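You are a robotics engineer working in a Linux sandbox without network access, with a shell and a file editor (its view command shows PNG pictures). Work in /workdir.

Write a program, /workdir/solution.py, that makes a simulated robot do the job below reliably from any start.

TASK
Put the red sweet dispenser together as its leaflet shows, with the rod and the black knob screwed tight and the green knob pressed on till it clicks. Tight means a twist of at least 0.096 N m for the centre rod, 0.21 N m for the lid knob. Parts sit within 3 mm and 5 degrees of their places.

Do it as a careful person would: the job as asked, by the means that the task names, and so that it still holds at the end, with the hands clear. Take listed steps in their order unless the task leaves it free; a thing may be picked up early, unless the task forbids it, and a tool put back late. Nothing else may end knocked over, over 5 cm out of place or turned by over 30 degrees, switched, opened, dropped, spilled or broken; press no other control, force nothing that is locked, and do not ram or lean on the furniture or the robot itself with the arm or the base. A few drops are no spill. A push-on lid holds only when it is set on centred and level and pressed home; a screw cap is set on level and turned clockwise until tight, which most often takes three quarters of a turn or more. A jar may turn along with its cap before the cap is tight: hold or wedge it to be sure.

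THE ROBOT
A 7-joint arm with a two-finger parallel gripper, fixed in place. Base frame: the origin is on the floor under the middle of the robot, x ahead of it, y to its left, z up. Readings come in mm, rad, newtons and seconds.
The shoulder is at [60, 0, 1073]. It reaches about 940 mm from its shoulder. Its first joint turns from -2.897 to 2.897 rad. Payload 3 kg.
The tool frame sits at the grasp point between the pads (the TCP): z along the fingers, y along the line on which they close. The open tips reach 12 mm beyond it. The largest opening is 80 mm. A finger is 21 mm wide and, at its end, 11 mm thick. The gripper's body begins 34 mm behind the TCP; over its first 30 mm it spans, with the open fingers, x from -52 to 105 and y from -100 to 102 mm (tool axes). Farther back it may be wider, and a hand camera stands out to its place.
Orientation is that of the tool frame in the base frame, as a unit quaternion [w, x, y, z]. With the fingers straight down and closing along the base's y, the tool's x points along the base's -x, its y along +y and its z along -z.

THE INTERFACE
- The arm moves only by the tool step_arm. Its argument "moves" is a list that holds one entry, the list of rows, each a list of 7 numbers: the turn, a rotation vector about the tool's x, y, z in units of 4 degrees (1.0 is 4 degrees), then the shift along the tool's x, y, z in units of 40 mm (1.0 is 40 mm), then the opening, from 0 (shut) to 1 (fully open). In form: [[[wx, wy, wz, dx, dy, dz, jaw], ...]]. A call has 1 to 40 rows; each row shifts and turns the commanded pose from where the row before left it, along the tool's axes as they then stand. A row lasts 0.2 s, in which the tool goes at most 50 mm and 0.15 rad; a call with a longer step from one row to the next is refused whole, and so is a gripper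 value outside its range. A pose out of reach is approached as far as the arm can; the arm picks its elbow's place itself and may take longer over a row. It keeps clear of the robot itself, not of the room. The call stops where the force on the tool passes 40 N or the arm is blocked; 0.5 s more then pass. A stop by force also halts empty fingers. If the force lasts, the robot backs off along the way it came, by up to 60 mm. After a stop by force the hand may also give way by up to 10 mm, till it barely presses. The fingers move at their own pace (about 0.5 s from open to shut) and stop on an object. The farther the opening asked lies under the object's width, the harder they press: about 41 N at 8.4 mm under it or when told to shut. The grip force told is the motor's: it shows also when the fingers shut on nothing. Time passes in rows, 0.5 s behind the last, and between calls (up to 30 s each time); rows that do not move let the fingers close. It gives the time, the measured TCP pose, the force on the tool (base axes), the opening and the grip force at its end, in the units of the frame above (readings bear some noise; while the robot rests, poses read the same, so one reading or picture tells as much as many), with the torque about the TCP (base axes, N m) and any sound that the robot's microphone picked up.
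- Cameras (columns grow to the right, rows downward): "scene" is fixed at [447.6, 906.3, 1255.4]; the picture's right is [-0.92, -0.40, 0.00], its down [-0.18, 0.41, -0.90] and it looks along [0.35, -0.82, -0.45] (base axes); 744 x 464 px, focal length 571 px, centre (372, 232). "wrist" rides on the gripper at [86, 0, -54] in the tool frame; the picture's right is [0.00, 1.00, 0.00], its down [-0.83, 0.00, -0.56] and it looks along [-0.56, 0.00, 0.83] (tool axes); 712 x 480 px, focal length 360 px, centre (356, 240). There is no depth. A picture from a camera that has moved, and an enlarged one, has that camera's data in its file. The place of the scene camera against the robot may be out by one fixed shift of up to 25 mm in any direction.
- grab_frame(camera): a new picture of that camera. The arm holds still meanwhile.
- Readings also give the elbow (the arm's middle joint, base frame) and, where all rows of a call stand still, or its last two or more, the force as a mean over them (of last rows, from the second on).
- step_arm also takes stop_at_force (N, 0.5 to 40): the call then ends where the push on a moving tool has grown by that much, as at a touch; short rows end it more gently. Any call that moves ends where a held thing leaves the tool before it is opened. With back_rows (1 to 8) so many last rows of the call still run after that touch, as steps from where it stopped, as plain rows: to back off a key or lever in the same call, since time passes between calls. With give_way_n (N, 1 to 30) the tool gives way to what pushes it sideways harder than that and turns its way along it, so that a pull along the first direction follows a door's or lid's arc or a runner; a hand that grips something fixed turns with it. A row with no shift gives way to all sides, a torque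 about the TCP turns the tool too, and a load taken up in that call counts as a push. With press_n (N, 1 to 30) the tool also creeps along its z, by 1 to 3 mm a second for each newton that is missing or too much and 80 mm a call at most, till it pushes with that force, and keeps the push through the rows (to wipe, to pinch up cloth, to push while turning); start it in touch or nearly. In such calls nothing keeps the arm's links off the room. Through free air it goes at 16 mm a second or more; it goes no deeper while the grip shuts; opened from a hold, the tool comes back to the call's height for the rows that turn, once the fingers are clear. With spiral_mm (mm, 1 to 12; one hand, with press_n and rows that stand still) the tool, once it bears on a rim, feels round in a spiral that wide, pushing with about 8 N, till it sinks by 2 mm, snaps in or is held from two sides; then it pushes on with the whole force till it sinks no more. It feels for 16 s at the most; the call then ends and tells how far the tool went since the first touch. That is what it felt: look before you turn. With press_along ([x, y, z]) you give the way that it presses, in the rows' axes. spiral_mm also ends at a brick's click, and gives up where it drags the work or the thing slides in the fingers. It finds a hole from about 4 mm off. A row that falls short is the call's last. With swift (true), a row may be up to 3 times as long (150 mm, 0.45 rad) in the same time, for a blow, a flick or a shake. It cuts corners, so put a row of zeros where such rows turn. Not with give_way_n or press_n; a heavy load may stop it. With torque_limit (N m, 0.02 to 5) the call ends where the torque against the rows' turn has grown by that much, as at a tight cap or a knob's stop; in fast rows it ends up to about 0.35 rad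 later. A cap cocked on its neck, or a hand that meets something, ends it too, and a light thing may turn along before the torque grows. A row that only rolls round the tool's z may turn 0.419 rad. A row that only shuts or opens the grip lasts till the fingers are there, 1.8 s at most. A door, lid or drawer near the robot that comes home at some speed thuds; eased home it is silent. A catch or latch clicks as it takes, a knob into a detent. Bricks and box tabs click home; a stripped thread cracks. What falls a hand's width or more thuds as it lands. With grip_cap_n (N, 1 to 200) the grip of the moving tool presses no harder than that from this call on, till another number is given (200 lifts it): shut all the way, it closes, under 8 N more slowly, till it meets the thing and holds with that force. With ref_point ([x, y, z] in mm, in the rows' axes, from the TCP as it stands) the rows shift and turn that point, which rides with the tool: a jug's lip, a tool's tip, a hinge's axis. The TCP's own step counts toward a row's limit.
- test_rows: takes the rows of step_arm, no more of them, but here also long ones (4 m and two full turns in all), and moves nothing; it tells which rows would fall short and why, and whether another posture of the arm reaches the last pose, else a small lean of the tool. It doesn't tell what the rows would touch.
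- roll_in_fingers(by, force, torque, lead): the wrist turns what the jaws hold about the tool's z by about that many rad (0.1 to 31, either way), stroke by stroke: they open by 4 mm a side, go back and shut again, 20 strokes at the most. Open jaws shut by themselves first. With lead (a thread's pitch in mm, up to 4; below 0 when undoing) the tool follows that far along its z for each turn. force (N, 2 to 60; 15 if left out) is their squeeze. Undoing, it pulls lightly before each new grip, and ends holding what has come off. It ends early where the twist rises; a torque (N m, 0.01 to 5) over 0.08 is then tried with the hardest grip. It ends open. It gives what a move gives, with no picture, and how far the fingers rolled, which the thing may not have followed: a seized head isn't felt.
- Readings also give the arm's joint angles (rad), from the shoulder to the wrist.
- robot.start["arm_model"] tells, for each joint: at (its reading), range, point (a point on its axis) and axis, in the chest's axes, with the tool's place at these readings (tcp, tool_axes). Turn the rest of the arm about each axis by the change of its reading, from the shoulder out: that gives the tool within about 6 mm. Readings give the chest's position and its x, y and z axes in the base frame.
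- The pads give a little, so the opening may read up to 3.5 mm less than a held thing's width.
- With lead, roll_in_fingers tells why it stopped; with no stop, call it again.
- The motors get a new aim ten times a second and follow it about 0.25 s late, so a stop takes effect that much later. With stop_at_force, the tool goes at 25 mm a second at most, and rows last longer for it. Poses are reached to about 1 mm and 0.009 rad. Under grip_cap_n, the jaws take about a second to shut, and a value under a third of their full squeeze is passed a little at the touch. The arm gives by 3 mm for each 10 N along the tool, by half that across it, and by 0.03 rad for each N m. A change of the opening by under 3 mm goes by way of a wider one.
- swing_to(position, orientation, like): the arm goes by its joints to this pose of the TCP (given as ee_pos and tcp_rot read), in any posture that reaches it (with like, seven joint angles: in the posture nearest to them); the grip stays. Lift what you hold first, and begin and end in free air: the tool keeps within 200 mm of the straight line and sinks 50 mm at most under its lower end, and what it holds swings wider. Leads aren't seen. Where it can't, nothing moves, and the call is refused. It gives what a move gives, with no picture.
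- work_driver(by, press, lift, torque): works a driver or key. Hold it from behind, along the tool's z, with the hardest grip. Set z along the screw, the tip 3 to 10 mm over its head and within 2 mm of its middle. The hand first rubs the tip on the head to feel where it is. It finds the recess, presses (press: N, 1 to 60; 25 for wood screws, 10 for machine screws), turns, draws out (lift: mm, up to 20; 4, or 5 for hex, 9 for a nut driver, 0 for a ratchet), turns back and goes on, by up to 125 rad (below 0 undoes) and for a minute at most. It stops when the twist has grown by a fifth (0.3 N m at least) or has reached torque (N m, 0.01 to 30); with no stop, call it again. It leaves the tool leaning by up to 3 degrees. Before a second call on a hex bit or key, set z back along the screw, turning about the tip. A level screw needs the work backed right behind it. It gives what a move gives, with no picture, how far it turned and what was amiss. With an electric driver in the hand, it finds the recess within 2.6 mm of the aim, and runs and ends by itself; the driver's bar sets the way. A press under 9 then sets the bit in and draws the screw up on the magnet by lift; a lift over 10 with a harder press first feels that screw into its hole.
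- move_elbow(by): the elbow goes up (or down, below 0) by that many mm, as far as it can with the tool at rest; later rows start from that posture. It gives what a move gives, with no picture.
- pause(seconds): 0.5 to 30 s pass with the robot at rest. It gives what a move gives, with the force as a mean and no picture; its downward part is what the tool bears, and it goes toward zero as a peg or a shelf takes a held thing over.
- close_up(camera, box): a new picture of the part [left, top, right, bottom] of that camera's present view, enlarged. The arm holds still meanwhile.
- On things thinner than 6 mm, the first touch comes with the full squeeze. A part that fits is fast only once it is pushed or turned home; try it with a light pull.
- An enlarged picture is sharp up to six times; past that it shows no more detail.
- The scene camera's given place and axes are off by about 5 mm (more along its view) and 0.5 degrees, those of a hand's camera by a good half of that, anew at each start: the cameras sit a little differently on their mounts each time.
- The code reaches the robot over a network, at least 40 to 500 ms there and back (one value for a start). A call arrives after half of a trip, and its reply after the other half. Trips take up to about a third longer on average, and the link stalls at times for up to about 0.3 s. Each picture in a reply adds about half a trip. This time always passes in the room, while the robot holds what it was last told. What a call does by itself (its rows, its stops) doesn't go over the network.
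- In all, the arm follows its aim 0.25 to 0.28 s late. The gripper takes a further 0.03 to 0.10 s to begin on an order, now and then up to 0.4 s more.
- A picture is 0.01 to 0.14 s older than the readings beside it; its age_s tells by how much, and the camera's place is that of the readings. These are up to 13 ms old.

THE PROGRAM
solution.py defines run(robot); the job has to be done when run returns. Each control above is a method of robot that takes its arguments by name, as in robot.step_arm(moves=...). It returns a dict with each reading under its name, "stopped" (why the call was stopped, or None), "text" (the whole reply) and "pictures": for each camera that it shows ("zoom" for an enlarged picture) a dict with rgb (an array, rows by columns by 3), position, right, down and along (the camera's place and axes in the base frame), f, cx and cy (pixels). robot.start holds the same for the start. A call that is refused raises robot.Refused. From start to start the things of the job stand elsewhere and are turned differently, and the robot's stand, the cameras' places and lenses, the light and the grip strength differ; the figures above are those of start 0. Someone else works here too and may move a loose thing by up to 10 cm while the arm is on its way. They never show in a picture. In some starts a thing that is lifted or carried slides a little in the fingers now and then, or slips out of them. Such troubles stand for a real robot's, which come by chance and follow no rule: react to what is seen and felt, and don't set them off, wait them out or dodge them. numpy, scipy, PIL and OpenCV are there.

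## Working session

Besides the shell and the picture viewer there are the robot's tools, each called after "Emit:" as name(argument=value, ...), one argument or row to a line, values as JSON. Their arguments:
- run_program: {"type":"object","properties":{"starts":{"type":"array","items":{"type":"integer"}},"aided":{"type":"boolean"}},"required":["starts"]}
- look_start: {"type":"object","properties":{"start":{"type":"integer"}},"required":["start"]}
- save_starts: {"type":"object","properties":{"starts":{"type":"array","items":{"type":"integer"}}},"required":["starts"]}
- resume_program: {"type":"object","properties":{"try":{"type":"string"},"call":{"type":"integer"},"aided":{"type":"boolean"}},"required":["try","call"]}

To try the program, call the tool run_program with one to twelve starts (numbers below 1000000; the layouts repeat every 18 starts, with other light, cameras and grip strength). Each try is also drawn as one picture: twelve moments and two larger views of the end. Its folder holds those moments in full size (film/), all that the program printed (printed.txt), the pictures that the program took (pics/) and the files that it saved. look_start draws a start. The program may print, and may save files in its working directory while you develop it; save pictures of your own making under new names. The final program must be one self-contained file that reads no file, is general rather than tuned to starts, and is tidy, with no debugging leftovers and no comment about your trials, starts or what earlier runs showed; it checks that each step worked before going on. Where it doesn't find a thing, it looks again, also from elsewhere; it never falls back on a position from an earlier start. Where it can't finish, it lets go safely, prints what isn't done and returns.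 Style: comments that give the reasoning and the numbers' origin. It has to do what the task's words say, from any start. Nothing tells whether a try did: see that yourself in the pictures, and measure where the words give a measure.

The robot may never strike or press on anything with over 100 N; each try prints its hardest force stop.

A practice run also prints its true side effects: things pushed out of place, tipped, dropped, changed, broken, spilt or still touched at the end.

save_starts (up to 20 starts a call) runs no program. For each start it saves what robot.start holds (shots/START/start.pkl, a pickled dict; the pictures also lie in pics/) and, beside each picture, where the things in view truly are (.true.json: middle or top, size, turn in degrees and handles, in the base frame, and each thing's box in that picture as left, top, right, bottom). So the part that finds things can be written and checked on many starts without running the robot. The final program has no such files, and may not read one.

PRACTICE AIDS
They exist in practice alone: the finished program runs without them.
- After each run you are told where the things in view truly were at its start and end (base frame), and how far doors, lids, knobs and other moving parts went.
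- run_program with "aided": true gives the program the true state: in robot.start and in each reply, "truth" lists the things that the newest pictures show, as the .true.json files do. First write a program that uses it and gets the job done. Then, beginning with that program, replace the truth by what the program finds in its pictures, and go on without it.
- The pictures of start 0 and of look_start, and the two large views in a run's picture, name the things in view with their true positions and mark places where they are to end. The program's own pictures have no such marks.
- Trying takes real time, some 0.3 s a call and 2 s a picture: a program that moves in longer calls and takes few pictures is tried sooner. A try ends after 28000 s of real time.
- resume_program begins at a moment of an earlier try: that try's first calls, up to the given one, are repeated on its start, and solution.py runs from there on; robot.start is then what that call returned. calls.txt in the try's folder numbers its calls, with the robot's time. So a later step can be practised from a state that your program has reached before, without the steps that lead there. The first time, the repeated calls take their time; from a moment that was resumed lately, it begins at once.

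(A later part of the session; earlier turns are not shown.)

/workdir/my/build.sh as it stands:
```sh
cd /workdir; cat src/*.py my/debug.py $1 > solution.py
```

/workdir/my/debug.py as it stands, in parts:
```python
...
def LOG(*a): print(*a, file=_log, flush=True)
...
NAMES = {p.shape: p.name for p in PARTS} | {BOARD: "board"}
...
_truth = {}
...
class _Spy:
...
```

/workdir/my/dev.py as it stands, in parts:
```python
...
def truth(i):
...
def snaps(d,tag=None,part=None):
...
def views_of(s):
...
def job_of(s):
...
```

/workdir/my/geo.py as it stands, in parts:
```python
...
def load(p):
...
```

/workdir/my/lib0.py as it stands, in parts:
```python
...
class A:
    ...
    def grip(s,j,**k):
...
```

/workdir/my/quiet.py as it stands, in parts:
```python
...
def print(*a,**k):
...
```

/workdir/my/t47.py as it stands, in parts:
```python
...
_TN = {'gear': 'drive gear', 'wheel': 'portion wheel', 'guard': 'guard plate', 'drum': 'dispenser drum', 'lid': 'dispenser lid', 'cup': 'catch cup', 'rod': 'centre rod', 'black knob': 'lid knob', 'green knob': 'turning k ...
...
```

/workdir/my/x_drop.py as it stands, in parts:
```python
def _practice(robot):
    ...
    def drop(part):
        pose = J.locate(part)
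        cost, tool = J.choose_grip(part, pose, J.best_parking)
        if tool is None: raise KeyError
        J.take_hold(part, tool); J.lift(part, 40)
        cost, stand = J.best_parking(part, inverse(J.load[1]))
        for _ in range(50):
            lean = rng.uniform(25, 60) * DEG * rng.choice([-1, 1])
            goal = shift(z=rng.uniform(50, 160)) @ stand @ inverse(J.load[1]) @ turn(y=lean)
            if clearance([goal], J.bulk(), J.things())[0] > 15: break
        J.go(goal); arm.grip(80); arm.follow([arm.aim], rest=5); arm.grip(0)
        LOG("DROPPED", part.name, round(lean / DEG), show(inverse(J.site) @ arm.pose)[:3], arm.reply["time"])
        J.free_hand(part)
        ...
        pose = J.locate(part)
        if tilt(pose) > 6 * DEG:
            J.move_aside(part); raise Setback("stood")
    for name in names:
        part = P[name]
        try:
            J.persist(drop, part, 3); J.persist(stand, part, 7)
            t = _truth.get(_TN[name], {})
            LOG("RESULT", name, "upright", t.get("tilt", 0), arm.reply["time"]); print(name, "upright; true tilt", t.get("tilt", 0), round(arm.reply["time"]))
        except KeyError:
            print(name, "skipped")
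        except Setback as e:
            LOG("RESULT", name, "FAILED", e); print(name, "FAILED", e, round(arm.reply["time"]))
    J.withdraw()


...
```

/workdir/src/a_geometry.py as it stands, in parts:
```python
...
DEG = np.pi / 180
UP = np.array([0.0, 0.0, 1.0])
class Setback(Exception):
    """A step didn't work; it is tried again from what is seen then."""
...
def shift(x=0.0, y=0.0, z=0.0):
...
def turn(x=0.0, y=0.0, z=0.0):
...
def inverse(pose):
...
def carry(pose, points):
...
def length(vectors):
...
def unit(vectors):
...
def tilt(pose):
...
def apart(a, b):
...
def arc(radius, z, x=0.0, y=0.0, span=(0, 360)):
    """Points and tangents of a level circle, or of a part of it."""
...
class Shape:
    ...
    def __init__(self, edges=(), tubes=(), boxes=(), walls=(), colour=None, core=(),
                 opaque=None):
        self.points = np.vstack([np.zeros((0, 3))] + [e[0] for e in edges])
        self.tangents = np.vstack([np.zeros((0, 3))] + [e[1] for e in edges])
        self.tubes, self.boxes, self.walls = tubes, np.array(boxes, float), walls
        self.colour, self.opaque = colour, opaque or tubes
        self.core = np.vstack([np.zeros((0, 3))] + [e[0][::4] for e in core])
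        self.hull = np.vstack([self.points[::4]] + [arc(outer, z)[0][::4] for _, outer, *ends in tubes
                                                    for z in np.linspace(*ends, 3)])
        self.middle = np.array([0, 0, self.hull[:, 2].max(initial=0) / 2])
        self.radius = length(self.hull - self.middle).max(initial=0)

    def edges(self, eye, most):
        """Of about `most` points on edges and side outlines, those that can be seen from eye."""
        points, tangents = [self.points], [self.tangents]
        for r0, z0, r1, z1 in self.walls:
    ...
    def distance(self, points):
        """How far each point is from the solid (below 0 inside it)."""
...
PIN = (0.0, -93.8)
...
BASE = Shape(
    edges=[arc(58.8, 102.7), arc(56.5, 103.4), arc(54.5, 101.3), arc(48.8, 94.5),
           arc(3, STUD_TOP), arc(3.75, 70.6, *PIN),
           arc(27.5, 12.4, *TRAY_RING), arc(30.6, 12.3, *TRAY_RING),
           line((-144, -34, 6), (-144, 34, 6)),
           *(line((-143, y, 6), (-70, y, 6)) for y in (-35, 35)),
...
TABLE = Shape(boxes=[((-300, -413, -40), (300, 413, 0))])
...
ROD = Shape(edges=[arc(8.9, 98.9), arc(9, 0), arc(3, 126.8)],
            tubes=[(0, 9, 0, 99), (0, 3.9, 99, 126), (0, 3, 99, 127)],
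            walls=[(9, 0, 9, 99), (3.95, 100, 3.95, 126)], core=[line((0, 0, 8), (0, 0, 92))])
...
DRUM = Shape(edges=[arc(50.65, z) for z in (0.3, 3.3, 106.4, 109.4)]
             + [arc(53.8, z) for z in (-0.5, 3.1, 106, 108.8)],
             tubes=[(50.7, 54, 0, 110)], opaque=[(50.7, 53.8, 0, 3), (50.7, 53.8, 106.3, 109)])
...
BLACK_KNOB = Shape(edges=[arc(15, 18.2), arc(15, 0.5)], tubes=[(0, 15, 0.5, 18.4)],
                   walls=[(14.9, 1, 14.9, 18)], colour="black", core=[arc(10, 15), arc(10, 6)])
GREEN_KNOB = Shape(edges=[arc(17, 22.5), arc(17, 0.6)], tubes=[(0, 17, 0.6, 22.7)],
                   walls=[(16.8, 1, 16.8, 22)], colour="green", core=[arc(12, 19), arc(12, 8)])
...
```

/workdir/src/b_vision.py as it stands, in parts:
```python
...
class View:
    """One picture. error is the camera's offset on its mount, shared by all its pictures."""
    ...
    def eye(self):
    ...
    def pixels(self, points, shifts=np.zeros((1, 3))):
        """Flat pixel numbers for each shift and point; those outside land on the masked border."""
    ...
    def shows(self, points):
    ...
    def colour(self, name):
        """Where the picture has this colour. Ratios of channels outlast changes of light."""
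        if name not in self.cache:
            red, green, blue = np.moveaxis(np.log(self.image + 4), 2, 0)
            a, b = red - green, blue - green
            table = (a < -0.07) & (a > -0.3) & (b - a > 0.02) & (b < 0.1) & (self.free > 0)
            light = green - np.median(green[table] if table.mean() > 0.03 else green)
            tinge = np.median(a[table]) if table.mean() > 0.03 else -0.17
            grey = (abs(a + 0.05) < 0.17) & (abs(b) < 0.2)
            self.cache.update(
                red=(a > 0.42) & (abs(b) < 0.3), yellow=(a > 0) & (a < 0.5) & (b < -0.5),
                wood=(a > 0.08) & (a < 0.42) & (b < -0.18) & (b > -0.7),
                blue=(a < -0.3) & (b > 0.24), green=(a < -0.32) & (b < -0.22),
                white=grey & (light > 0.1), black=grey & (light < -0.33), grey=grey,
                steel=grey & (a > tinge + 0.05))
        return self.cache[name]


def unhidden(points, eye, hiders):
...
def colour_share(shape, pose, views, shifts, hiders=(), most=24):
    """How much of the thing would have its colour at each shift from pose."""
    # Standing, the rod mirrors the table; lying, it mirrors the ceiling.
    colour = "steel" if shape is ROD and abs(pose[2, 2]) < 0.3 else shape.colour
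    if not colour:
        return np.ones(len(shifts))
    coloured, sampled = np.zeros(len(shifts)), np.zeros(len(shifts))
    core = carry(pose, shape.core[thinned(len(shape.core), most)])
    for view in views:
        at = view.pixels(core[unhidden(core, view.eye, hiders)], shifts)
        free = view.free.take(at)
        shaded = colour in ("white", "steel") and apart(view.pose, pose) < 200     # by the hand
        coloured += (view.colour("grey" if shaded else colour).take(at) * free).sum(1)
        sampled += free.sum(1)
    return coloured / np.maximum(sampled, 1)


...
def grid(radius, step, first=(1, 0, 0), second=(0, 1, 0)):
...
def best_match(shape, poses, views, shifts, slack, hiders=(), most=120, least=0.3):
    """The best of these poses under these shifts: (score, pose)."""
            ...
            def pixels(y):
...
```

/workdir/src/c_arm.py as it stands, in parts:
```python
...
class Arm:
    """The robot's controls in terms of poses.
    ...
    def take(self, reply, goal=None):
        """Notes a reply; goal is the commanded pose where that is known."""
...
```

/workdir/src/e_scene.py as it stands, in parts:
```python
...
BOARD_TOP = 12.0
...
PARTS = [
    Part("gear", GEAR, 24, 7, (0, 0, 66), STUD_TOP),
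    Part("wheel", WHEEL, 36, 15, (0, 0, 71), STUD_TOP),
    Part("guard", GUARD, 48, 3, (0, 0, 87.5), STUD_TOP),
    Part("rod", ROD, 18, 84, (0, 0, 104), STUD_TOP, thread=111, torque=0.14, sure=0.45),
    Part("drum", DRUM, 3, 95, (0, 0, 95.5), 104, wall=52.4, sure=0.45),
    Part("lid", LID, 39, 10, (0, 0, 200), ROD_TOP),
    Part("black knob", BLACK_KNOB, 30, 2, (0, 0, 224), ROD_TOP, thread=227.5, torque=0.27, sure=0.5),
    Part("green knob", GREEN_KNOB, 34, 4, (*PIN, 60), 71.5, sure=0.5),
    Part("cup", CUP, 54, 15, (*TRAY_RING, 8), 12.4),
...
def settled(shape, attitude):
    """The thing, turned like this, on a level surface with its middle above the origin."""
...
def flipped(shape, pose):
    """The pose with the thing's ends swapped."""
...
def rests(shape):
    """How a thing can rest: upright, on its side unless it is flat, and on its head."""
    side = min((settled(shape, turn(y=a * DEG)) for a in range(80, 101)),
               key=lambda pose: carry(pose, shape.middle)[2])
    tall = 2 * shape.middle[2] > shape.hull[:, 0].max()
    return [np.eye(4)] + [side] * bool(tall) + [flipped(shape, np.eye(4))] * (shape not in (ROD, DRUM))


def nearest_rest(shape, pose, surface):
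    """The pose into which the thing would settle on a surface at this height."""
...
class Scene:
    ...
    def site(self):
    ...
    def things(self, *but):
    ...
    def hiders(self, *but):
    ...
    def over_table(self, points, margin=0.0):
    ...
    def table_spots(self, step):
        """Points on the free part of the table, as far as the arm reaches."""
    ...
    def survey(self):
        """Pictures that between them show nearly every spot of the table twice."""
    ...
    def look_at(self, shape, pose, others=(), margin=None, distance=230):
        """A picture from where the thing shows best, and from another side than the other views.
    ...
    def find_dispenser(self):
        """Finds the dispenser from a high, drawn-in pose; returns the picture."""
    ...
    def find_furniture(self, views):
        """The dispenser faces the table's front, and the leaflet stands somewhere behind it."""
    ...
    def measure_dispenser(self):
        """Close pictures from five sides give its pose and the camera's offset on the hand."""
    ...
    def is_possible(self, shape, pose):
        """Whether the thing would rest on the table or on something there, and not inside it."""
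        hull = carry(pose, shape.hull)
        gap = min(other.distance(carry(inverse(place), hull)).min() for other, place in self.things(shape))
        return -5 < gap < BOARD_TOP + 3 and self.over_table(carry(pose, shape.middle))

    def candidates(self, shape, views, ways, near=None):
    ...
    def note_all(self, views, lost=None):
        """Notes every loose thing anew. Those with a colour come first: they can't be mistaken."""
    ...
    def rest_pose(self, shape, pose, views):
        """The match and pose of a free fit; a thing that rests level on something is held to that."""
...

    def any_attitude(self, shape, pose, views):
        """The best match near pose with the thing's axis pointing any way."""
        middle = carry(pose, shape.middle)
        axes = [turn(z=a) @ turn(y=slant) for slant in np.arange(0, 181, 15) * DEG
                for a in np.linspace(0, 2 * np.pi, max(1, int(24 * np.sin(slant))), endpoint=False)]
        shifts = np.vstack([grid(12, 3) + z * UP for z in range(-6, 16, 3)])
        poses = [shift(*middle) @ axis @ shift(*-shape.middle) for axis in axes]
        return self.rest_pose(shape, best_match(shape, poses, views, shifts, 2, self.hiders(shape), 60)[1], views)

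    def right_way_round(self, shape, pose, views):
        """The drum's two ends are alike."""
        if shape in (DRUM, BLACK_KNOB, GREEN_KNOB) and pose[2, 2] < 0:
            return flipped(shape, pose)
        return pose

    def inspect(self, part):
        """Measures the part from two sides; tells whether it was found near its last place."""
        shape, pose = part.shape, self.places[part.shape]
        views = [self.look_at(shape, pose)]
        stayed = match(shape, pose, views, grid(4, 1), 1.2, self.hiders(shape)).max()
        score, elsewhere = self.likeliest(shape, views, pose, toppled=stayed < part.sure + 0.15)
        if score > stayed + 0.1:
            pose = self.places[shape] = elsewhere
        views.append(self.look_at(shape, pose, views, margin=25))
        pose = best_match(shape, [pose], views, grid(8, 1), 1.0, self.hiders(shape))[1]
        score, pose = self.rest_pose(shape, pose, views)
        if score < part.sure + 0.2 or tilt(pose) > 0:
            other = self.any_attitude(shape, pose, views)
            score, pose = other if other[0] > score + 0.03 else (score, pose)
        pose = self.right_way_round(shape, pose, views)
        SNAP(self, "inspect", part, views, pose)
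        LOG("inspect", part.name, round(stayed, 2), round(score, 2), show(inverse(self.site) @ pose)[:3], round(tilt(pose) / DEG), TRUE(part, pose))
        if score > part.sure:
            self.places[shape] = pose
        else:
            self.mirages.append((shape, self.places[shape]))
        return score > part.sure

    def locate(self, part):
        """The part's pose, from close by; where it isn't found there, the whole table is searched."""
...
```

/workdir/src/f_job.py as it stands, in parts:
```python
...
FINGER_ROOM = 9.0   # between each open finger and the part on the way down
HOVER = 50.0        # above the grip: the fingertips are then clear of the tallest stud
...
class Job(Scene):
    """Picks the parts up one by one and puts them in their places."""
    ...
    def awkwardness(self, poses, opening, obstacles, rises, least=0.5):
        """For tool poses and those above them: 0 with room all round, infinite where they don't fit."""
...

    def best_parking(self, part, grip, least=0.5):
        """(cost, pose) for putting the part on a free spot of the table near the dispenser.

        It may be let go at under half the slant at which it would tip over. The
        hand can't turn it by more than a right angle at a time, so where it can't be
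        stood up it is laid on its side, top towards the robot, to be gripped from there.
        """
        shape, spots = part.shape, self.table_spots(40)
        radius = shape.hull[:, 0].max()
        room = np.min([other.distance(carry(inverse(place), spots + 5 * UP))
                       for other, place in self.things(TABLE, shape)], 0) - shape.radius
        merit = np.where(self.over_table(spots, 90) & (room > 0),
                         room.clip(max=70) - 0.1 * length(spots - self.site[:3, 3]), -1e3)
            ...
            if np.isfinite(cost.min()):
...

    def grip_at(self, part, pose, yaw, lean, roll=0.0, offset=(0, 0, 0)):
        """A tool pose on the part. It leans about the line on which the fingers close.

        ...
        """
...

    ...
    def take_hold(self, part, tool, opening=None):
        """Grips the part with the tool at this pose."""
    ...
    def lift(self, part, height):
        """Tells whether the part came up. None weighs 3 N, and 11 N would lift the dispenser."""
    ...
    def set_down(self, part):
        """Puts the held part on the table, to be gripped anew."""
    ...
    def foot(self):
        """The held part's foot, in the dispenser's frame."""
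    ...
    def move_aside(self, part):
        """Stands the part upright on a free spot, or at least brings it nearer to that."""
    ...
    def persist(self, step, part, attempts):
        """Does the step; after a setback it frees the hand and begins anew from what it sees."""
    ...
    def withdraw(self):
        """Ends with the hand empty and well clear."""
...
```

```bash
cd /workdir && export OMP_NUM_THREADS=1 OPENBLAS_NUM_THREADS=1; cat > my/t56.py <<'E'
exec(open('my/t50.py').read().split("if __name__=='__main__':\n  tiles")[0])
rows=[]
for i in sorted(map(int,os.listdir('shots'))):
    v=View(load('shots/%d/pics/000_wrist.png'%i),np.zeros(6),80); t=truth(i%18); site=t['site']
    spots=carry(site@shift(86,-18),grid(280,10)*(1,1.4,1)); spots=spots[v.shows(spots)]
    if len(spots)<30: print(i,'no table'); continue
    rgb=v.image.reshape(-1,3)[v.pixels(spots)[0]]; L=np.log(rgb+4); a=L[:,0]-L[:,1]; b=L[:,2]-L[:,1]
    ok=(a<-0.07)&(a>-0.3)&(b-a>0.02)&(b<0.1)
    near=(abs(a-np.median(a))<.08)&(abs(b-np.median(b))<.08)
    print(i,len(spots),'a %.2f b %.2f g %d  tablecls %.2f (of near %.2f)'%(np.median(a),np.median(b),np.median(rgb[:,1]),ok.mean(),ok[near].mean()))
E
timeout 500 python3 -u my/t56.py
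```

```text
0 1950 a -0.21 b -0.08 g 132  tablecls 0.65 (of near 1.00)
1 2571 a -0.20 b -0.09 g 118  tablecls 0.58 (of near 1.00)
2 2848 a -0.22 b -0.04 g 131  tablecls 0.63 (of near 1.00)
3 2041 a -0.21 b -0.05 g 131  tablecls 0.56 (of near 1.00)
4 1720 a -0.21 b -0.08 g 136  tablecls 0.57 (of near 1.00)
5 2856 a -0.19 b -0.12 g 131  tablecls 0.56 (of near 0.98)
6 1090 a -0.18 b -0.11 g 104  tablecls 0.75 (of near 0.99)
7 2392 a -0.15 b -0.09 g 153  tablecls 0.53 (of near 0.97)
8 2980 a -0.18 b -0.06 g 129  tablecls 0.57 (of near 1.00)
9 1987 a -0.22 b -0.04 g 140  tablecls 0.59 (of near 1.00)
10 2054 a -0.21 b -0.02 g 116  tablecls 0.55 (of near 1.00)
11 1503 a -0.16 b -0.10 g 155  tablecls 0.71 (of near 0.98)
12 2312 a -0.05 b -0.04 g 157  tablecls 0.47 (of near 0.06)
13 1350 a -0.18 b -0.08 g 162  tablecls 0.67 (of near 0.99)
14 2013 a -0.20 b -0.10 g 125  tablecls 0.61 (of near 1.00)
15 2941 a -0.21 b 0.03 g 142  tablecls 0.58 (of near 0.99)
16 2247 a -0.15 b -0.09 g 138  tablecls 0.50 (of near 0.97)
17 2603 a -0.17 b -0.07 g 129  tablecls 0.54 (of near 1.00)
21 2138 a -0.21 b -0.04 g 117  tablecls 0.24 (of near 1.00)
200 2864 a -0.22 b -0.05 g 113  tablecls 0.60 (of near 1.00)
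201 2687 a -0.18 b -0.09 g 136  tablecls 0.51 (of near 0.99)
202 987 a -0.21 b -0.08 g 152  tablecls 0.73 (of near 1.00)
203 2735 a -0.25 b -0.03 g 154  tablecls 0.71 (of near 1.00)
204 2253 a -0.20 b -0.12 g 118  tablecls 0.56 (of near 1.00)
205 2100 a -0.18 b -0.06 g 128  tablecls 0.60 (of near 1.00)
206 861 a -0.21 b -0.11 g 129  tablecls 0.84 (of near 1.00)
207 2651 a -0.24 b -0.05 g 143  tablecls 0.63 (of near 1.00)
208 1488 a -0.18 b -0.12 g 117  tablecls 0.57 (of near 0.98)
209 2676 a -0.19 b -0.06 g 138  tablecls 0.56 (of near 1.00)
210 2734 a -0.15 b -0.06 g 159  tablecls 0.53 (of near 0.99)
211 1179 a -0.19 b -0.13 g 122  tablecls 0.62 (of near 0.98)
212 2714 a -0.14 b -0.11 g 118  tablecls 0.56 (of near 0.91)
213 1510 a -0.16 b -0.18 g 132  tablecls 0.00 (of near 0.00)
214 2505 a -0.21 b -0.13 g 115  tablecls 0.56 (of near 0.99)
215 1469 a -0.22 b -0.03 g 135  tablecls 0.58 (of near 1.00)
216 1859 a -0.20 b -0.10 g 96  tablecls 0.56 (of near 0.99)
217 2078 a -0.17 b -0.06 g 106  tablecls 0.54 (of near 0.99)
218 864 a -0.17 b -0.15 g 105  tablecls 0.62 (of near 0.79)
```

Emit:
save_starts(
  starts=[219,220,221,222,223,224,225,226,227,228,229,230,231,232,233,234,235,236,237,238],
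)

```text
shots/219: start.pkl, pics/000_scene.true.json, pics/000_wrist.true.json
shots/220: start.pkl, pics/000_scene.true.json, pics/000_wrist.true.json
shots/221: start.pkl, pics/000_scene.true.json, pics/000_wrist.true.json
shots/222: start.pkl, pics/000_scene.true.json, pics/000_wrist.true.json
shots/223: start.pkl, pics/000_scene.true.json, pics/000_wrist.true.json
shots/224: start.pkl, pics/000_scene.true.json, pics/000_wrist.true.json
shots/225: start.pkl, pics/000_scene.true.json, pics/000_wrist.true.json
shots/226: start.pkl, pics/000_scene.true.json, pics/000_wrist.true.json
shots/227: start.pkl, pics/000_scene.true.json, pics/000_wrist.true.json
shots/228: start.pkl, pics/000_scene.true.json, pics/000_wrist.true.json
shots/229: start.pkl, pics/000_scene.true.json, pics/000_wrist.true.json
shots/230: start.pkl, pics/000_scene.true.json, pics/000_wrist.true.json
shots/231: start.pkl, pics/000_scene.true.json, pics/000_wrist.true.json
shots/232: start.pkl, pics/000_scene.true.json, pics/000_wrist.true.json
shots/233: start.pkl, pics/000_scene.true.json, pics/000_wrist.true.json
shots/234: start.pkl, pics/000_scene.true.json, pics/000_wrist.true.json
shots/235: start.pkl, pics/000_scene.true.json, pics/000_wrist.true.json
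shots/236: start.pkl, pics/000_scene.true.json, pics/000_wrist.true.json
shots/237: start.pkl, pics/000_scene.true.json, pics/000_wrist.true.json
shots/238: start.pkl, pics/000_scene.true.json, pics/000_wrist.true.json
```

Emit:
save_starts(
  starts=[239,240,241,242,243,244,245,246,247,248,249,250,251,252,253,254,255,256,257,258],
)

```text
shots/239: start.pkl, pics/000_scene.true.json, pics/000_wrist.true.json
shots/240: start.pkl, pics/000_scene.true.json, pics/000_wrist.true.json
shots/241: start.pkl, pics/000_scene.true.json, pics/000_wrist.true.json
shots/242: start.pkl, pics/000_scene.true.json, pics/000_wrist.true.json
shots/243: start.pkl, pics/000_scene.true.json, pics/000_wrist.true.json
shots/244: start.pkl, pics/000_scene.true.json, pics/000_wrist.true.json
shots/245: start.pkl, pics/000_scene.true.json, pics/000_wrist.true.json
shots/246: start.pkl, pics/000_scene.true.json, pics/000_wrist.true.json
shots/247: start.pkl, pics/000_scene.true.json, pics/000_wrist.true.json
shots/248: start.pkl, pics/000_scene.true.json, pics/000_wrist.true.json
shots/249: start.pkl, pics/000_scene.true.json, pics/000_wrist.true.json
shots/250: start.pkl, pics/000_scene.true.json, pics/000_wrist.true.json
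shots/251: start.pkl, pics/000_scene.true.json, pics/000_wrist.true.json
shots/252: start.pkl, pics/000_scene.true.json, pics/000_wrist.true.json
shots/253: start.pkl, pics/000_scene.true.json, pics/000_wrist.true.json
shots/254: start.pkl, pics/000_scene.true.json, pics/000_wrist.true.json
shots/255: start.pkl, pics/000_scene.true.json, pics/000_wrist.true.json
shots/256: start.pkl, pics/000_scene.true.json, pics/000_wrist.true.json
shots/257: start.pkl, pics/000_scene.true.json, pics/000_wrist.true.json
shots/258: start.pkl, pics/000_scene.true.json, pics/000_wrist.true.json
```

```bash
cd /workdir && export OMP_NUM_THREADS=1 OPENBLAS_NUM_THREADS=1; sed -i 's/(b - a > 0.02)/(b - a > -0.06)/' src/b_vision.py; cat > my/t57.py <<'E'
exec(open('my/t50.py').read().split("if __name__=='__main__':\n  tiles")[0])
import collections
R=collections.defaultdict(list)
for i in sorted(map(int,os.listdir('shots'))):
    v=View(load('shots/%d/pics/000_wrist.png'%i),np.zeros(6),80); t=truth(i%18); site=t['site']
    T={sh:t[n] for n,sh in TNAMES.items() if n in t}; T[BASE]=site
    for sh,P in T.items():
        if not sh.colour: continue
        core=carry(P,sh.core); H=[(o,q) for o,q in T.items() if o is not sh]
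        ok=v.shows(core)&unhidden(core,v.eye,H)
        if ok.mean()<0.9 or apart(v.pose,P)>560: continue
        c=colour_share(sh,P,[v],grid(8,2),H,100); 
        rgb=v.image.reshape(-1,3)[v.pixels(core,grid(8,2)[c.argmax()][None])[0]]; L=np.log(rgb+4)
        R[NAMES.get(sh,'base')].append((round(c.max(),2),i,round(float(np.median(L[:,0]-L[:,1])),2),round(float(np.median(L[:,2]-L[:,1])),2)))
for k,r in R.items():
    r=sorted(r); A=np.array(r); print(k,len(r),r[:4],'a',A[:,2].min(),A[:,2].max(),'b',A[:,3].min(),A[:,3].max())
E
timeout 500 python3 -u my/t57.py;  timeout 300 python3 -u my/t56.py | awk '$1>218' | sort -k6,6n | head -5
```

```text
wheel 16 [(0.98, 253, -0.02, -0.03), (1.0, 0, -0.06, -0.02), (1.0, 3, -0.06, 0.0), (1.0, 8, -0.03, -0.01)] a -0.09 -0.0 b -0.06 0.02
guard 32 [(1.0, 0, -0.66, 0.44), (1.0, 2, -0.67, 0.45), (1.0, 3, -0.64, 0.44), (1.0, 5, -0.62, 0.41)] a -0.73 -0.53 b 0.36 0.54
gear 53 [(1.0, 1, 0.16, -1.35), (1.0, 4, 0.16, -1.26), (1.0, 6, 0.22, -1.35), (1.0, 7, 0.19, -0.98)] a 0.08 0.24 b -1.42 -0.82
lid 23 [(1.0, 1, 1.01, -0.08), (1.0, 3, 1.02, -0.03), (1.0, 5, 1.04, -0.1), (1.0, 7, 1.05, -0.07)] a 0.94 1.08 b -0.11 0.05
black knob 38 [(0.71, 21, -0.21, 0.07), (0.83, 239, -0.16, 0.02), (0.96, 10, -0.12, 0.08), (0.96, 250, -0.11, 0.04)] a -0.21 -0.05 b -0.14 0.1
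green knob 29 [(1.0, 1, -0.76, -0.69), (1.0, 9, -0.73, -0.64), (1.0, 10, -0.59, -0.42), (1.0, 11, -0.65, -0.66)] a -0.85 -0.52 b -0.8 -0.42
board 34 [(1.0, 1, 0.19, -0.42), (1.0, 4, 0.18, -0.39), (1.0, 6, 0.23, -0.43), (1.0, 7, 0.21, -0.34)] a 0.12 0.25 b -0.46 -0.26
base 32 [(0.88, 214, 0.97, -0.13), (0.88, 225, 1.01, -0.08), (0.92, 5, 1.01, -0.1), (0.92, 258, 0.93, -0.08)] a 0.93 1.06 b -0.13 0.07
223 2456 a -0.14 b -0.15 g 146  tablecls 0.02 (of near 0.03)
229 2309 a -0.16 b -0.13 g 118  tablecls 0.50 (of near 0.96)
232 1785 a -0.15 b -0.13 g 148  tablecls 0.49 (of near 0.92)
244 1254 a -0.21 b -0.13 g 141  tablecls 0.66 (of near 1.00)
226 1192 a -0.13 b -0.12 g 142  tablecls 0.23 (of near 0.30)
```

```bash
cd /workdir && cp -r src my/src_025 && python3 - <<'E'
import re
def sub(f,a,b):
    s=open(f).read(); assert s.count(a)==1,(f,a,s.count(a)); open(f,'w').write(s.replace(a,b))
# colours
sub('src/b_vision.py','grey = (abs(a + 0.05) < 0.17) & (abs(b) < 0.2)','grey = (abs(a + 0.1) < 0.22) & (abs(b) < 0.25)')
sub('src/b_vision.py','''        shaded = colour in ("white", "steel") and apart(view.pose, pose) < 200     # by the hand
        coloured += (view.colour("grey" if shaded else colour).take(at) * free).sum(1)
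''','''        # Close by, the hand's shadow and highlights leave little of a part's lightness.
        vague = colour in ("white", "steel", "black") and view.f / apart(view.pose, pose) > 1.8
        coloured += (view.colour("grey" if vague else colour).take(at) * free).sum(1)
''')
sub('src/a_geometry.py','''        self.radius = length(self.hull - self.middle).max(initial=0)
''','''        self.radius = length(self.hull - self.middle).max(initial=0)
        # The slant at which it tips over; a tall thing can rest on its side.
        self.tipping = np.arctan2(self.hull[:, 0].max(initial=0), self.middle[2])
        self.tall = bool(self.tipping < 63 * DEG)
''')
sub('src/e_scene.py','''    tall = 2 * shape.middle[2] > shape.hull[:, 0].max()
    return [np.eye(4)] + [side] * bool(tall) + [flipped''','''    return [np.eye(4)] + [side] * shape.tall + [flipped''')
sub('src/e_scene.py','''        return -5 < gap < BOARD_TOP + 3 and self.over_table(carry(pose, shape.middle))
''','''        on_its_tip = shape is ROD and tilt(pose) > 110 * DEG
        return -5 < gap < BOARD_TOP + 3 and self.over_table(carry(pose, shape.middle)) and not on_its_tip
''')
s=open('src/e_scene.py').read()
i=s.index('    def any_attitude'); j=s.index('    def inspect')
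s=s[:i]+'''    def any_attitude(self, shape, pose, views):
        """The best match near pose with the thing's axis pointing any way."""
        middle, found = shift(*carry(pose, shape.middle)), []
        shifts = np.vstack([grid(12, 3) + z * UP for z in range(-6, 16, 3)])
        for slant in np.arange(0, 181, 15) * DEG:
            poses = [middle @ spin @ turn(y=slant) @ shift(*-shape.middle)
                     for spin in spins(360 / max(1, int(24 * np.sin(slant))))]
            rough = best_match(shape, poses, views, shifts, 2, self.hiders(shape), 60)[1]
            found.append(self.rest_pose(shape, rough, views))
        return max(found, key=lambda f: f[0])

    def right_way_round(self, shape, pose, views):
        """The drum's two ends are alike, and a knob's differ only by the hole in its foot."""
        ends = [pose, flipped(shape, pose)]
        if shape is DRUM:
            return min(ends, key=tilt)
        if shape not in (BLACK_KNOB, GREEN_KNOB):
            return pose

        def facing(view, end):
            shown = view.shows(end[None, :3, 3]) & unhidden(end[None, :3, 3], view.eye, self.hiders(shape))
            return shown[0] * unit(end[:3, 3] - view.eye) @ end[:3, 2]

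        def best_sight():
            return max((facing(view, end), k, i) for k, view in enumerate(views) for i, end in enumerate(ends))

        while best_sight()[0] < 0.3 and len(views) < 5:
            views = views + [self.look_at(shape, pose, views, margin=25)]
        _, k, i = best_sight()
        centre, ring = (views[k].image.mean(2).take(views[k].pixels(carry(ends[i], arc(radius, 0.6)[0])))
                        for radius in (1.5, 9))
        LOG("  hole", best_sight(), np.median(centre) / np.percentile(ring, 25))
        # A hole has two thirds of the brightness round it at most; a plain top is as bright all over.
        return ends[i] if np.median(centre) < 0.83 * np.percentile(ring, 25) else ends[1 - i]

'''+s[j:]
open('src/e_scene.py','w').write(s)
sub('src/e_scene.py','''            other = self.any_attitude(shape, pose, views)
            score, pose = other if other[0] > score + 0.03 else (score, pose)
        pose = self.right_way_round(shape, pose, views)
''','''            views.append(self.look_at(shape, pose, views, margin=25))
            score, pose = self.rest_pose(shape, pose, views)
            other = self.any_attitude(shape, pose, views)
            score, pose = other if other[0] > score + 0.03 else (score, pose)
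        if score > part.sure:
            pose = self.right_way_round(shape, pose, views)
''')
sub('src/e_scene.py','thread=227.5, torque=0.27, sure=0.5)','thread=227.5, torque=0.27)')
sub('src/e_scene.py','(*PIN, 60), 71.5, sure=0.5)','(*PIN, 60), 71.5)')
s=open('src/f_job.py').read()
i=s.index('    def best_parking'); j=s.index('    def grip_at')
s=s[:i]+'''    def free_spots(self, shape):
        """Places on the table, each with its cost: the more room and the nearer the dispenser, the better."""
        spots, chosen = self.table_spots(40), []
        room = np.min([other.distance(carry(inverse(place), spots + 5 * UP))
                       for other, place in self.things(TABLE, shape)], 0) - shape.radius
        cost = (0.1 * length(spots - self.site[:3, 3]) - room.clip(max=70)) / 40
        cost += 10 * ~(self.over_table(spots, 90) & (room > 0))
        for k in np.argsort(cost):
            if len(chosen) < 8 and (length(spots[chosen] - spots[k]) > 50).all():
                chosen.append(k)
        return spots[chosen], cost[chosen] - cost.min()

    def best_parking(self, part, grip, least=0.5):
        """(cost, pose) for putting the part on a free spot of the table.

        It may be let go at under half the slant at which it would tip over. The hand
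        can turn it by about a right angle at a time, so what can't be stood up is laid
        on its side, where it can be gripped from its top's end; or at least it is moved.
        """
        shape, obstacles = part.shape, self.things(part.shape)
        spots, spot_costs = self.free_spots(shape)
        for slant in [*np.arange(0, 0.45 * shape.tipping, 12 * DEG), *[90 * DEG, 102 * DEG] * shape.tall,
                      *[np.pi] * (shape is not ROD)]:
            attitudes = [spin @ shift(z=2 * (slant > 1)) @ settled(shape, turn(*angle * grip[:3, 1]))
                         for spin in spins(30) for angle in {slant, -slant}]
            stands = np.array([shift(*spot) @ attitude for spot in spots for attitude in attitudes])
            cost = (5 * slant + np.repeat(spot_costs, len(attitudes))
                    + self.awkwardness(stands @ grip, part.width + 8, obstacles, (0, HOVER), least))
            if np.isfinite(cost.min()):
                break
        live = np.flatnonzero(np.isfinite(cost))
        if len(live) and 1 < slant < 3:
            lying = [nearest_rest(shape, stand, self.site[2, 3]) for stand in stands[live]]
            cost[live] += np.min([self.awkwardness([self.grip_at(part, pose, yaw, lean) for pose in lying],
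                                                   part.width + 2 * FINGER_ROOM, obstacles, (0, HOVER))
                                  for yaw, lean in ((0, 45 * DEG), (np.pi, -45 * DEG))], 0).clip(max=5)
        return cost.min(), stands[cost.argmin()]

'''+s[j:]
open('src/f_job.py','w').write(s)
E
export OMP_NUM_THREADS=1 OPENBLAS_NUM_THREADS=1
cat > my/t58.py <<'E'
exec(open('my/t47.py').read().split("if __name__=='__main__':\n  for d")[0])
print([(p.name,round(p.shape.tipping/DEG),p.shape.tall) for p in PARTS])
for d in sys.argv[1:]:
    for name in ('black knob','green knob'):
        part=PART[name]; shape=part.shape; seen=set()
        for s in snaps(d,'inspect',name):
            t=s['truth'].get(_TN[name])
            if not t or t['centre'][2]<700 or length(carry(s['pose'],shape.middle)-t['centre'])>40: continue
            key=tuple(np.round(np.array(t['centre'])/10))
            if key in seen: continue
            seen.add(key)
            J=job_of(s); V=views_of(s); H=J.hiders(shape); J.look_at=lambda *a,**k: V[-1]
            sc,p=J.rest_pose(shape,s['pose'],V); t0=time.time(); s2=0
            if sc<part.sure+.2 or tilt(p)>0:
                s2,p2=J.any_attitude(shape,p,V)
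                if s2>sc+.03: p=p2
            dt=time.time()-t0; out=[]; LOG=lambda *a: out.append(a) if a[0]=='  hole' else None
            p=J.right_way_round(shape,p,V)
            print(d[-2:],name[:5],'true',t.get('tilt',0),'first %.2f any %.2f -> t%d'%(sc,s2,tilt(p)/DEG),'err',length(carry(p,shape.middle)-t['centre']).round(1),'facing %.2f ratio %.2f'%(out[0][1][0],out[0][2]),round(dt,1))
E
(timeout 550 python3 -u my/t58.py runs/025_start{36,37,38,39,40,41} > my/o1.txt 2>&1 & timeout 550 python3 -u my/t58.py runs/025_start{44,45,46,48,49,53} > my/o2.txt 2>&1; wait); cat my/o1.txt my/o2.txt
```

```text
[('gear', 76, False), ('wheel', 74, False), ('guard', 82, False), ('rod', 8, True), ('drum', 44, True), ('lid', 79, False), ('black knob', 58, True), ('green knob', 56, True), ('cup', 58, True)]
36 black true 0 first 0.91 any 0.00 -> t0 err 0.9 facing 0.87 ratio 1.03 0.0
36 black true 90 first 0.83 any 0.82 -> t90 err 1.0 facing 0.67 ratio 1.23 9.4
36 black true 0 first 0.92 any 0.00 -> t0 err 1.1 facing 0.95 ratio 1.14 0.0
36 green true 0 first 0.95 any 0.00 -> t0 err 0.7 facing 1.00 ratio 1.10 0.0
36 green true 90 first 0.51 any 0.58 -> t17 err 5.8 facing 0.85 ratio 1.15 11.5
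37 black true 0 first 0.91 any 0.00 -> t0 err 0.7 facing 0.88 ratio 1.30 0.0
37 black true 0 first 0.92 any 0.00 -> t0 err 0.6 facing 0.88 ratio 1.14 0.0
37 green true 0 first 0.95 any 0.00 -> t0 err 0.6 facing 1.00 ratio 1.11 0.0
37 green true 90 first 0.65 any 0.77 -> t92 err 4.7 facing 0.01 ratio 1.05 9.4
38 black true 0 first 0.94 any 0.00 -> t0 err 1.1 facing 1.00 ratio 1.24 0.0
38 green true 0 first 0.95 any 0.00 -> t0 err 1.6 facing 0.96 ratio 1.06 0.0
38 green true 180 first 0.97 any 0.00 -> t180 err 0.9 facing 1.00 ratio 0.46 0.0
39 black true 0 first 0.92 any 0.00 -> t0 err 1.4 facing 0.96 ratio 1.15 0.0
39 black true 0 first 0.92 any 0.00 -> t0 err 0.8 facing 0.96 ratio 1.21 0.0
39 green true 0 first 0.93 any 0.00 -> t0 err 1.5 facing 0.87 ratio 1.11 0.0
39 green true 180 first 0.79 any 0.80 -> t180 err 1.2 facing 0.70 ratio 0.25 9.5
40 black true 0 first 0.91 any 0.00 -> t0 err 1.1 facing 0.96 ratio 1.14 0.0
40 black true 90 first 0.00 any 0.69 -> t90 err 0.6 facing 0.09 ratio 1.02 8.4
40 green true 0 first 0.94 any 0.00 -> t0 err 0.5 facing 0.70 ratio 1.23 0.0
40 green true 84 first 0.80 any 0.76 -> t90 err 2.0 facing 0.56 ratio 0.64 8.4
41 black true 0 first 0.93 any 0.00 -> t0 err 1.4 facing 1.00 ratio 1.24 0.0
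41 black true 90 first 0.84 any 0.84 -> t90 err 0.6 facing 0.61 ratio 1.23 7.2
41 green true 0 first 0.94 any 0.00 -> t0 err 0.5 facing 0.87 ratio 1.02 0.0
41 green true 180 first 0.96 any 0.00 -> t180 err 0.6 facing 0.99 ratio 0.31 0.0
[('gear', 76, False), ('wheel', 74, False), ('guard', 82, False), ('rod', 8, True), ('drum', 44, True), ('lid', 79, False), ('black knob', 58, True), ('green knob', 56, True), ('cup', 58, True)]
44 black true 0 first 0.91 any 0.00 -> t0 err 1.6 facing 0.96 ratio 1.12 0.0
44 green true 0 first 0.94 any 0.00 -> t0 err 1.4 facing 0.83 ratio 1.04 0.0
44 green true 90 first 0.69 any 0.69 -> t90 err 0.5 facing 0.56 ratio 1.12 9.0
45 black true 0 first 0.91 any 0.00 -> t0 err 0.9 facing 0.87 ratio 1.05 0.0
45 black true 180 first 0.90 any 0.00 -> t180 err 1.0 facing 0.71 ratio 0.22 0.0
45 green true 0 first 0.96 any 0.00 -> t0 err 0.7 facing 0.96 ratio 1.06 0.0
45 green true 90 first 0.86 any 0.86 -> t90 err 1.3 facing 0.74 ratio 1.23 11.3
46 black true 0 first 0.92 any 0.00 -> t0 err 1.3 facing 0.86 ratio 1.07 0.0
46 green true 0 first 0.96 any 0.00 -> t0 err 1.2 facing 1.00 ratio 1.11 0.0
48 black true 0 first 0.92 any 0.00 -> t0 err 1.3 facing 0.95 ratio 1.21 0.0
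48 black true 0 first 0.91 any 0.00 -> t0 err 0.7 facing 0.87 ratio 1.35 0.0
48 black true 180 first 0.95 any 0.00 -> t180 err 1.0 facing 1.00 ratio 0.52 0.0
48 green true 0 first 0.95 any 0.00 -> t0 err 0.8 facing 0.95 ratio 1.06 0.0
48 green true 54 first 0.88 any 0.88 -> t53 err 0.8 facing 0.86 ratio 1.18 9.1
48 green true 0 first 0.95 any 0.00 -> t0 err 0.6 facing 0.96 ratio 1.05 0.0
49 black true 0 first 0.90 any 0.00 -> t0 err 1.4 facing 0.95 ratio 1.17 0.0
49 black true 85 first 0.81 any 0.81 -> t90 err 1.3 facing 0.47 ratio 1.12 10.3
49 green true 0 first 0.96 any 0.00 -> t0 err 0.7 facing 1.00 ratio 1.08 0.0
53 black true 0 first 0.93 any 0.00 -> t0 err 0.1 facing 1.00 ratio 1.22 0.0
53 green true 0 first 0.93 any 0.00 -> t0 err 0.7 facing 1.00 ratio 1.11 0.0
53 green true 90 first 0.88 any 0.88 -> t90 err 1.0 facing 0.62 ratio 1.21 8.9
53 green true 180 first 0.95 any 0.00 -> t180 err 0.4 facing 0.87 ratio 0.26 0.0
```

```bash
cd /workdir && export OMP_NUM_THREADS=1 OPENBLAS_NUM_THREADS=1; cat > my/x_flip.py <<'E'


def _practice(robot):
    """Lays parts down, stands knobs on their heads, and lets the program right them."""
    J = Job(Arm(robot)); arm = J.arm
    first = J.find_dispenser(); J.find_furniture([first]); J.measure_dispenser()
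    views = [first] + J.survey(); J.find_furniture(views); J.note_all(views)
    P = {p.name: p for p in PARTS}
    def turn_over(part, angle):
        """Parks it turned by angle about the closing line, by pretending."""
        pose = J.locate(part); shape = part.shape
        best = (np.inf,)
        for lean in (45 * DEG, -45 * DEG):
            tools = [J.grip_at(part, pose, y, lean) for y in np.arange(0, 360, 10) * DEG]
            c = J.awkwardness(tools, part.width + 18, J.things(shape), (0, 20, HOVER))
            if c.min() < best[0]: best = (c.min(), tools[c.argmin()])
        if len(best) < 2: raise KeyError
        J.take_hold(part, best[1]); J.lift(part, 40); grip = inverse(J.load[1])
        spots, sc = J.free_spots(shape)
        atts = [s @ shift(z=2) @ settled(shape, turn(*a * grip[:3, 1])) for s in spins(30) for a in (angle, -angle)]
        stands = np.array([shift(*p) @ a for p in spots for a in atts])
        cost = np.repeat(sc, len(atts)) + J.awkwardness(stands @ grip, part.width + 8, J.things(shape), (0, HOVER))
        J.best_parking = lambda *a, **k: (cost.min(), stands[cost.argmin()])
        try: J.set_down(part)
        finally: del J.best_parking
        LOG("TURNED", part.name, round(angle / DEG), arm.reply["time"])
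    def stand(part):
        if arm.reply["time"] > limit: return
        pose = J.locate(part)
        if tilt(pose) > 6 * DEG:
            J.move_aside(part); raise Setback("stood")
    names = ["black knob", "green knob", "cup", "rod"]
    for name in names:
        part = P[name]; limit = arm.reply["time"] + 600
        try:
            J.persist(lambda p: turn_over(p, 90 * DEG), part, 2)
            if name != "rod": J.persist(lambda p: turn_over(p, np.pi), part, 2)
            J.persist(stand, part, 7)
            t = _truth.get(_TN[name], {})
            LOG("RESULT", name, "upright", t.get("tilt", 0), arm.reply["time"]); print(name, "upright; true tilt", t.get("tilt", 0), round(arm.reply["time"]))
        except KeyError:
            print(name, "skipped")
        except Setback as e:
            LOG("RESULT", name, "FAILED", e); print(name, "FAILED", e, round(arm.reply["time"]))
    J.withdraw()


def run(robot):
    _practice(_Spy(robot))
E
sed -i 's/raise KeyError$/raise KeyError/' my/x_flip.py; timeout 500 python3 -u my/t53.py | grep -vE "strain|^[a-z]"; timeout 400 python3 -u my/t34.py 3,9,14; sh my/build.sh my/x_flip.py; python3 -c "import solution"; rm -f log.txt snaps.pkl
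```

```text
[  73.2  -195.11    9.    -58.58   75.49   58.58] [0.25 0.97 0.  ] [-590.19 -147.18  333.14]
-90 0 inf 9.58 [-195.73  376.53    0.      0.      0.    134.95]
-75 0 inf 4.55 [  86.67 -132.84    0.     -0.     -0.   -105.05]
-60 0 inf 0.51 [  86.67 -132.84    0.     -0.     -0.   -105.05]
-45 0 inf 0.52 [  86.67 -132.84    0.     -0.     -0.   -105.05]
-30 0 inf 0.45 [  86.67 -132.84    0.      0.      0.    -15.05]
-15 0 inf 0.43 [ 171.35 -330.9     0.      0.      0.     74.95]
0 0 inf 0.3 [ 171.35 -330.9     0.      0.      0.    -15.05]
15 0 inf 0.1 [ 227.92 -330.95    0.      0.      0.     14.95]
30 0 inf 0.35 [ 171.35 -330.9     0.      0.      0.    -15.05]
45 0 inf 0.87 [ 171.35 -330.9     0.      0.      0.    -15.05]
60 0 inf 10.36 [-196.37 -358.86    0.      0.      0.     74.95]
75 0 inf 13.37 [-196.37 -358.86    0.      0.      0.     14.95]
90 0 inf 13.42 [-196.37 -358.86    0.      0.      0.     14.95]
3 gea 0.5/0; whe 0.1/0; gua 0.4/0; shut:[]; rod 0.4/0; dru 0.5/0; lid 0.0/0; bla 0.6/0; gre 1.6/-25 y93 r22; cup 0.7/-15 y2 r18 27
9 gea 0.4/0; whe 0.1/0; gua 0.3/0; shut:[]; rod 0.4/0; dru 0.6/0; lid 0.1/5; bla 0.8/0; gre 1.6/-25 y88 r22; cup 0.7/-15 y-4 r18 22
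14 gea 0.5/0; whe 0.1/0; gua 0.4/0; shut:['black knob']; rod 0.5/0; dru 0.6/0; lid 0.4/10; bla PARK inf; gre 1.6/-25 y93 r22; cup 0.6/-15 y-6 r20 27
```

```bash
cd /workdir && export OMP_NUM_THREADS=1 OPENBLAS_NUM_THREADS=1; python3 - <<'E'
def sub(f,a,b):
    s=open(f).read(); assert s.count(a)==1,(f,a,s.count(a)); open(f,'w').write(s.replace(a,b))
sub('src/f_job.py','''        spots, chosen = self.table_spots(40), []
        room''','''        spots, chosen = self.table_spots(30), []
        spots = spots[self.over_table(spots, 80)]
        room''')
sub('src/f_job.py','''        cost += 10 * ~(self.over_table(spots, 90) & (room > 0))
        for k in np.argsort(cost):
            if len(chosen) < 8 and (length(spots[chosen] - spots[k]) > 50).all():
                chosen.append(k)
        return spots[chosen], cost[chosen] - cost.min()
''','''        for k in np.argsort(cost):
            if room[k] > 0 and len(chosen) < 8 and (length(spots[chosen] - spots[k]) > 50).all():
                chosen.append(k)
        if not chosen:
            raise Setback("the table is too full")
        return spots[chosen], cost[chosen] - cost[chosen[0]]
''')
E
timeout 500 python3 -u my/t53.py | grep -vE "strain|^[a-z]"; sh my/build.sh my/x_flip.py; python3 -c "import solution"; rm -f log.txt snaps.pkl
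```

```text
[  73.2  -195.11    9.    -58.58   75.49   58.58] [0.25 0.97 0.  ] [-590.19 -147.18  333.14]
-90 0 inf 10.49 [ 166.29 -235.55   32.01   65.53  -85.48   53.07]
-75 0 inf 4.39 [  86.66 -146.98    0.     -0.     -0.   -105.05]
-60 0 inf 0.36 [  86.66 -146.98    0.     -0.     -0.   -105.05]
-45 0 inf 0.38 [  86.66 -146.98    0.     -0.     -0.   -105.05]
-30 0 inf 0.31 [  86.66 -146.98    0.      0.      0.    -15.05]
-15 0 inf 0.19 [ 192.56 -337.99    0.      0.      0.    104.95]
0 0 inf 0.31 [  86.66 -146.98    0.      0.      0.    -15.05]
15 0 inf 0.0 [ 192.56 -337.99    0.      0.      0.    -15.05]
30 0 inf 0.05 [ 192.56 -337.99    0.      0.      0.    -15.05]
45 0 inf 0.57 [ 192.56 -337.99    0.      0.      0.    -15.05]
60 0 inf 9.6 [103.15 -85.66  11.    80.22  61.5  -80.22]
75 0 inf 9.41 [ 166.66 -234.21   11.     80.22   61.5   -80.22]
90 0 inf 9.92 [ 166.66 -234.21   11.     80.22   61.5   -80.22]
```

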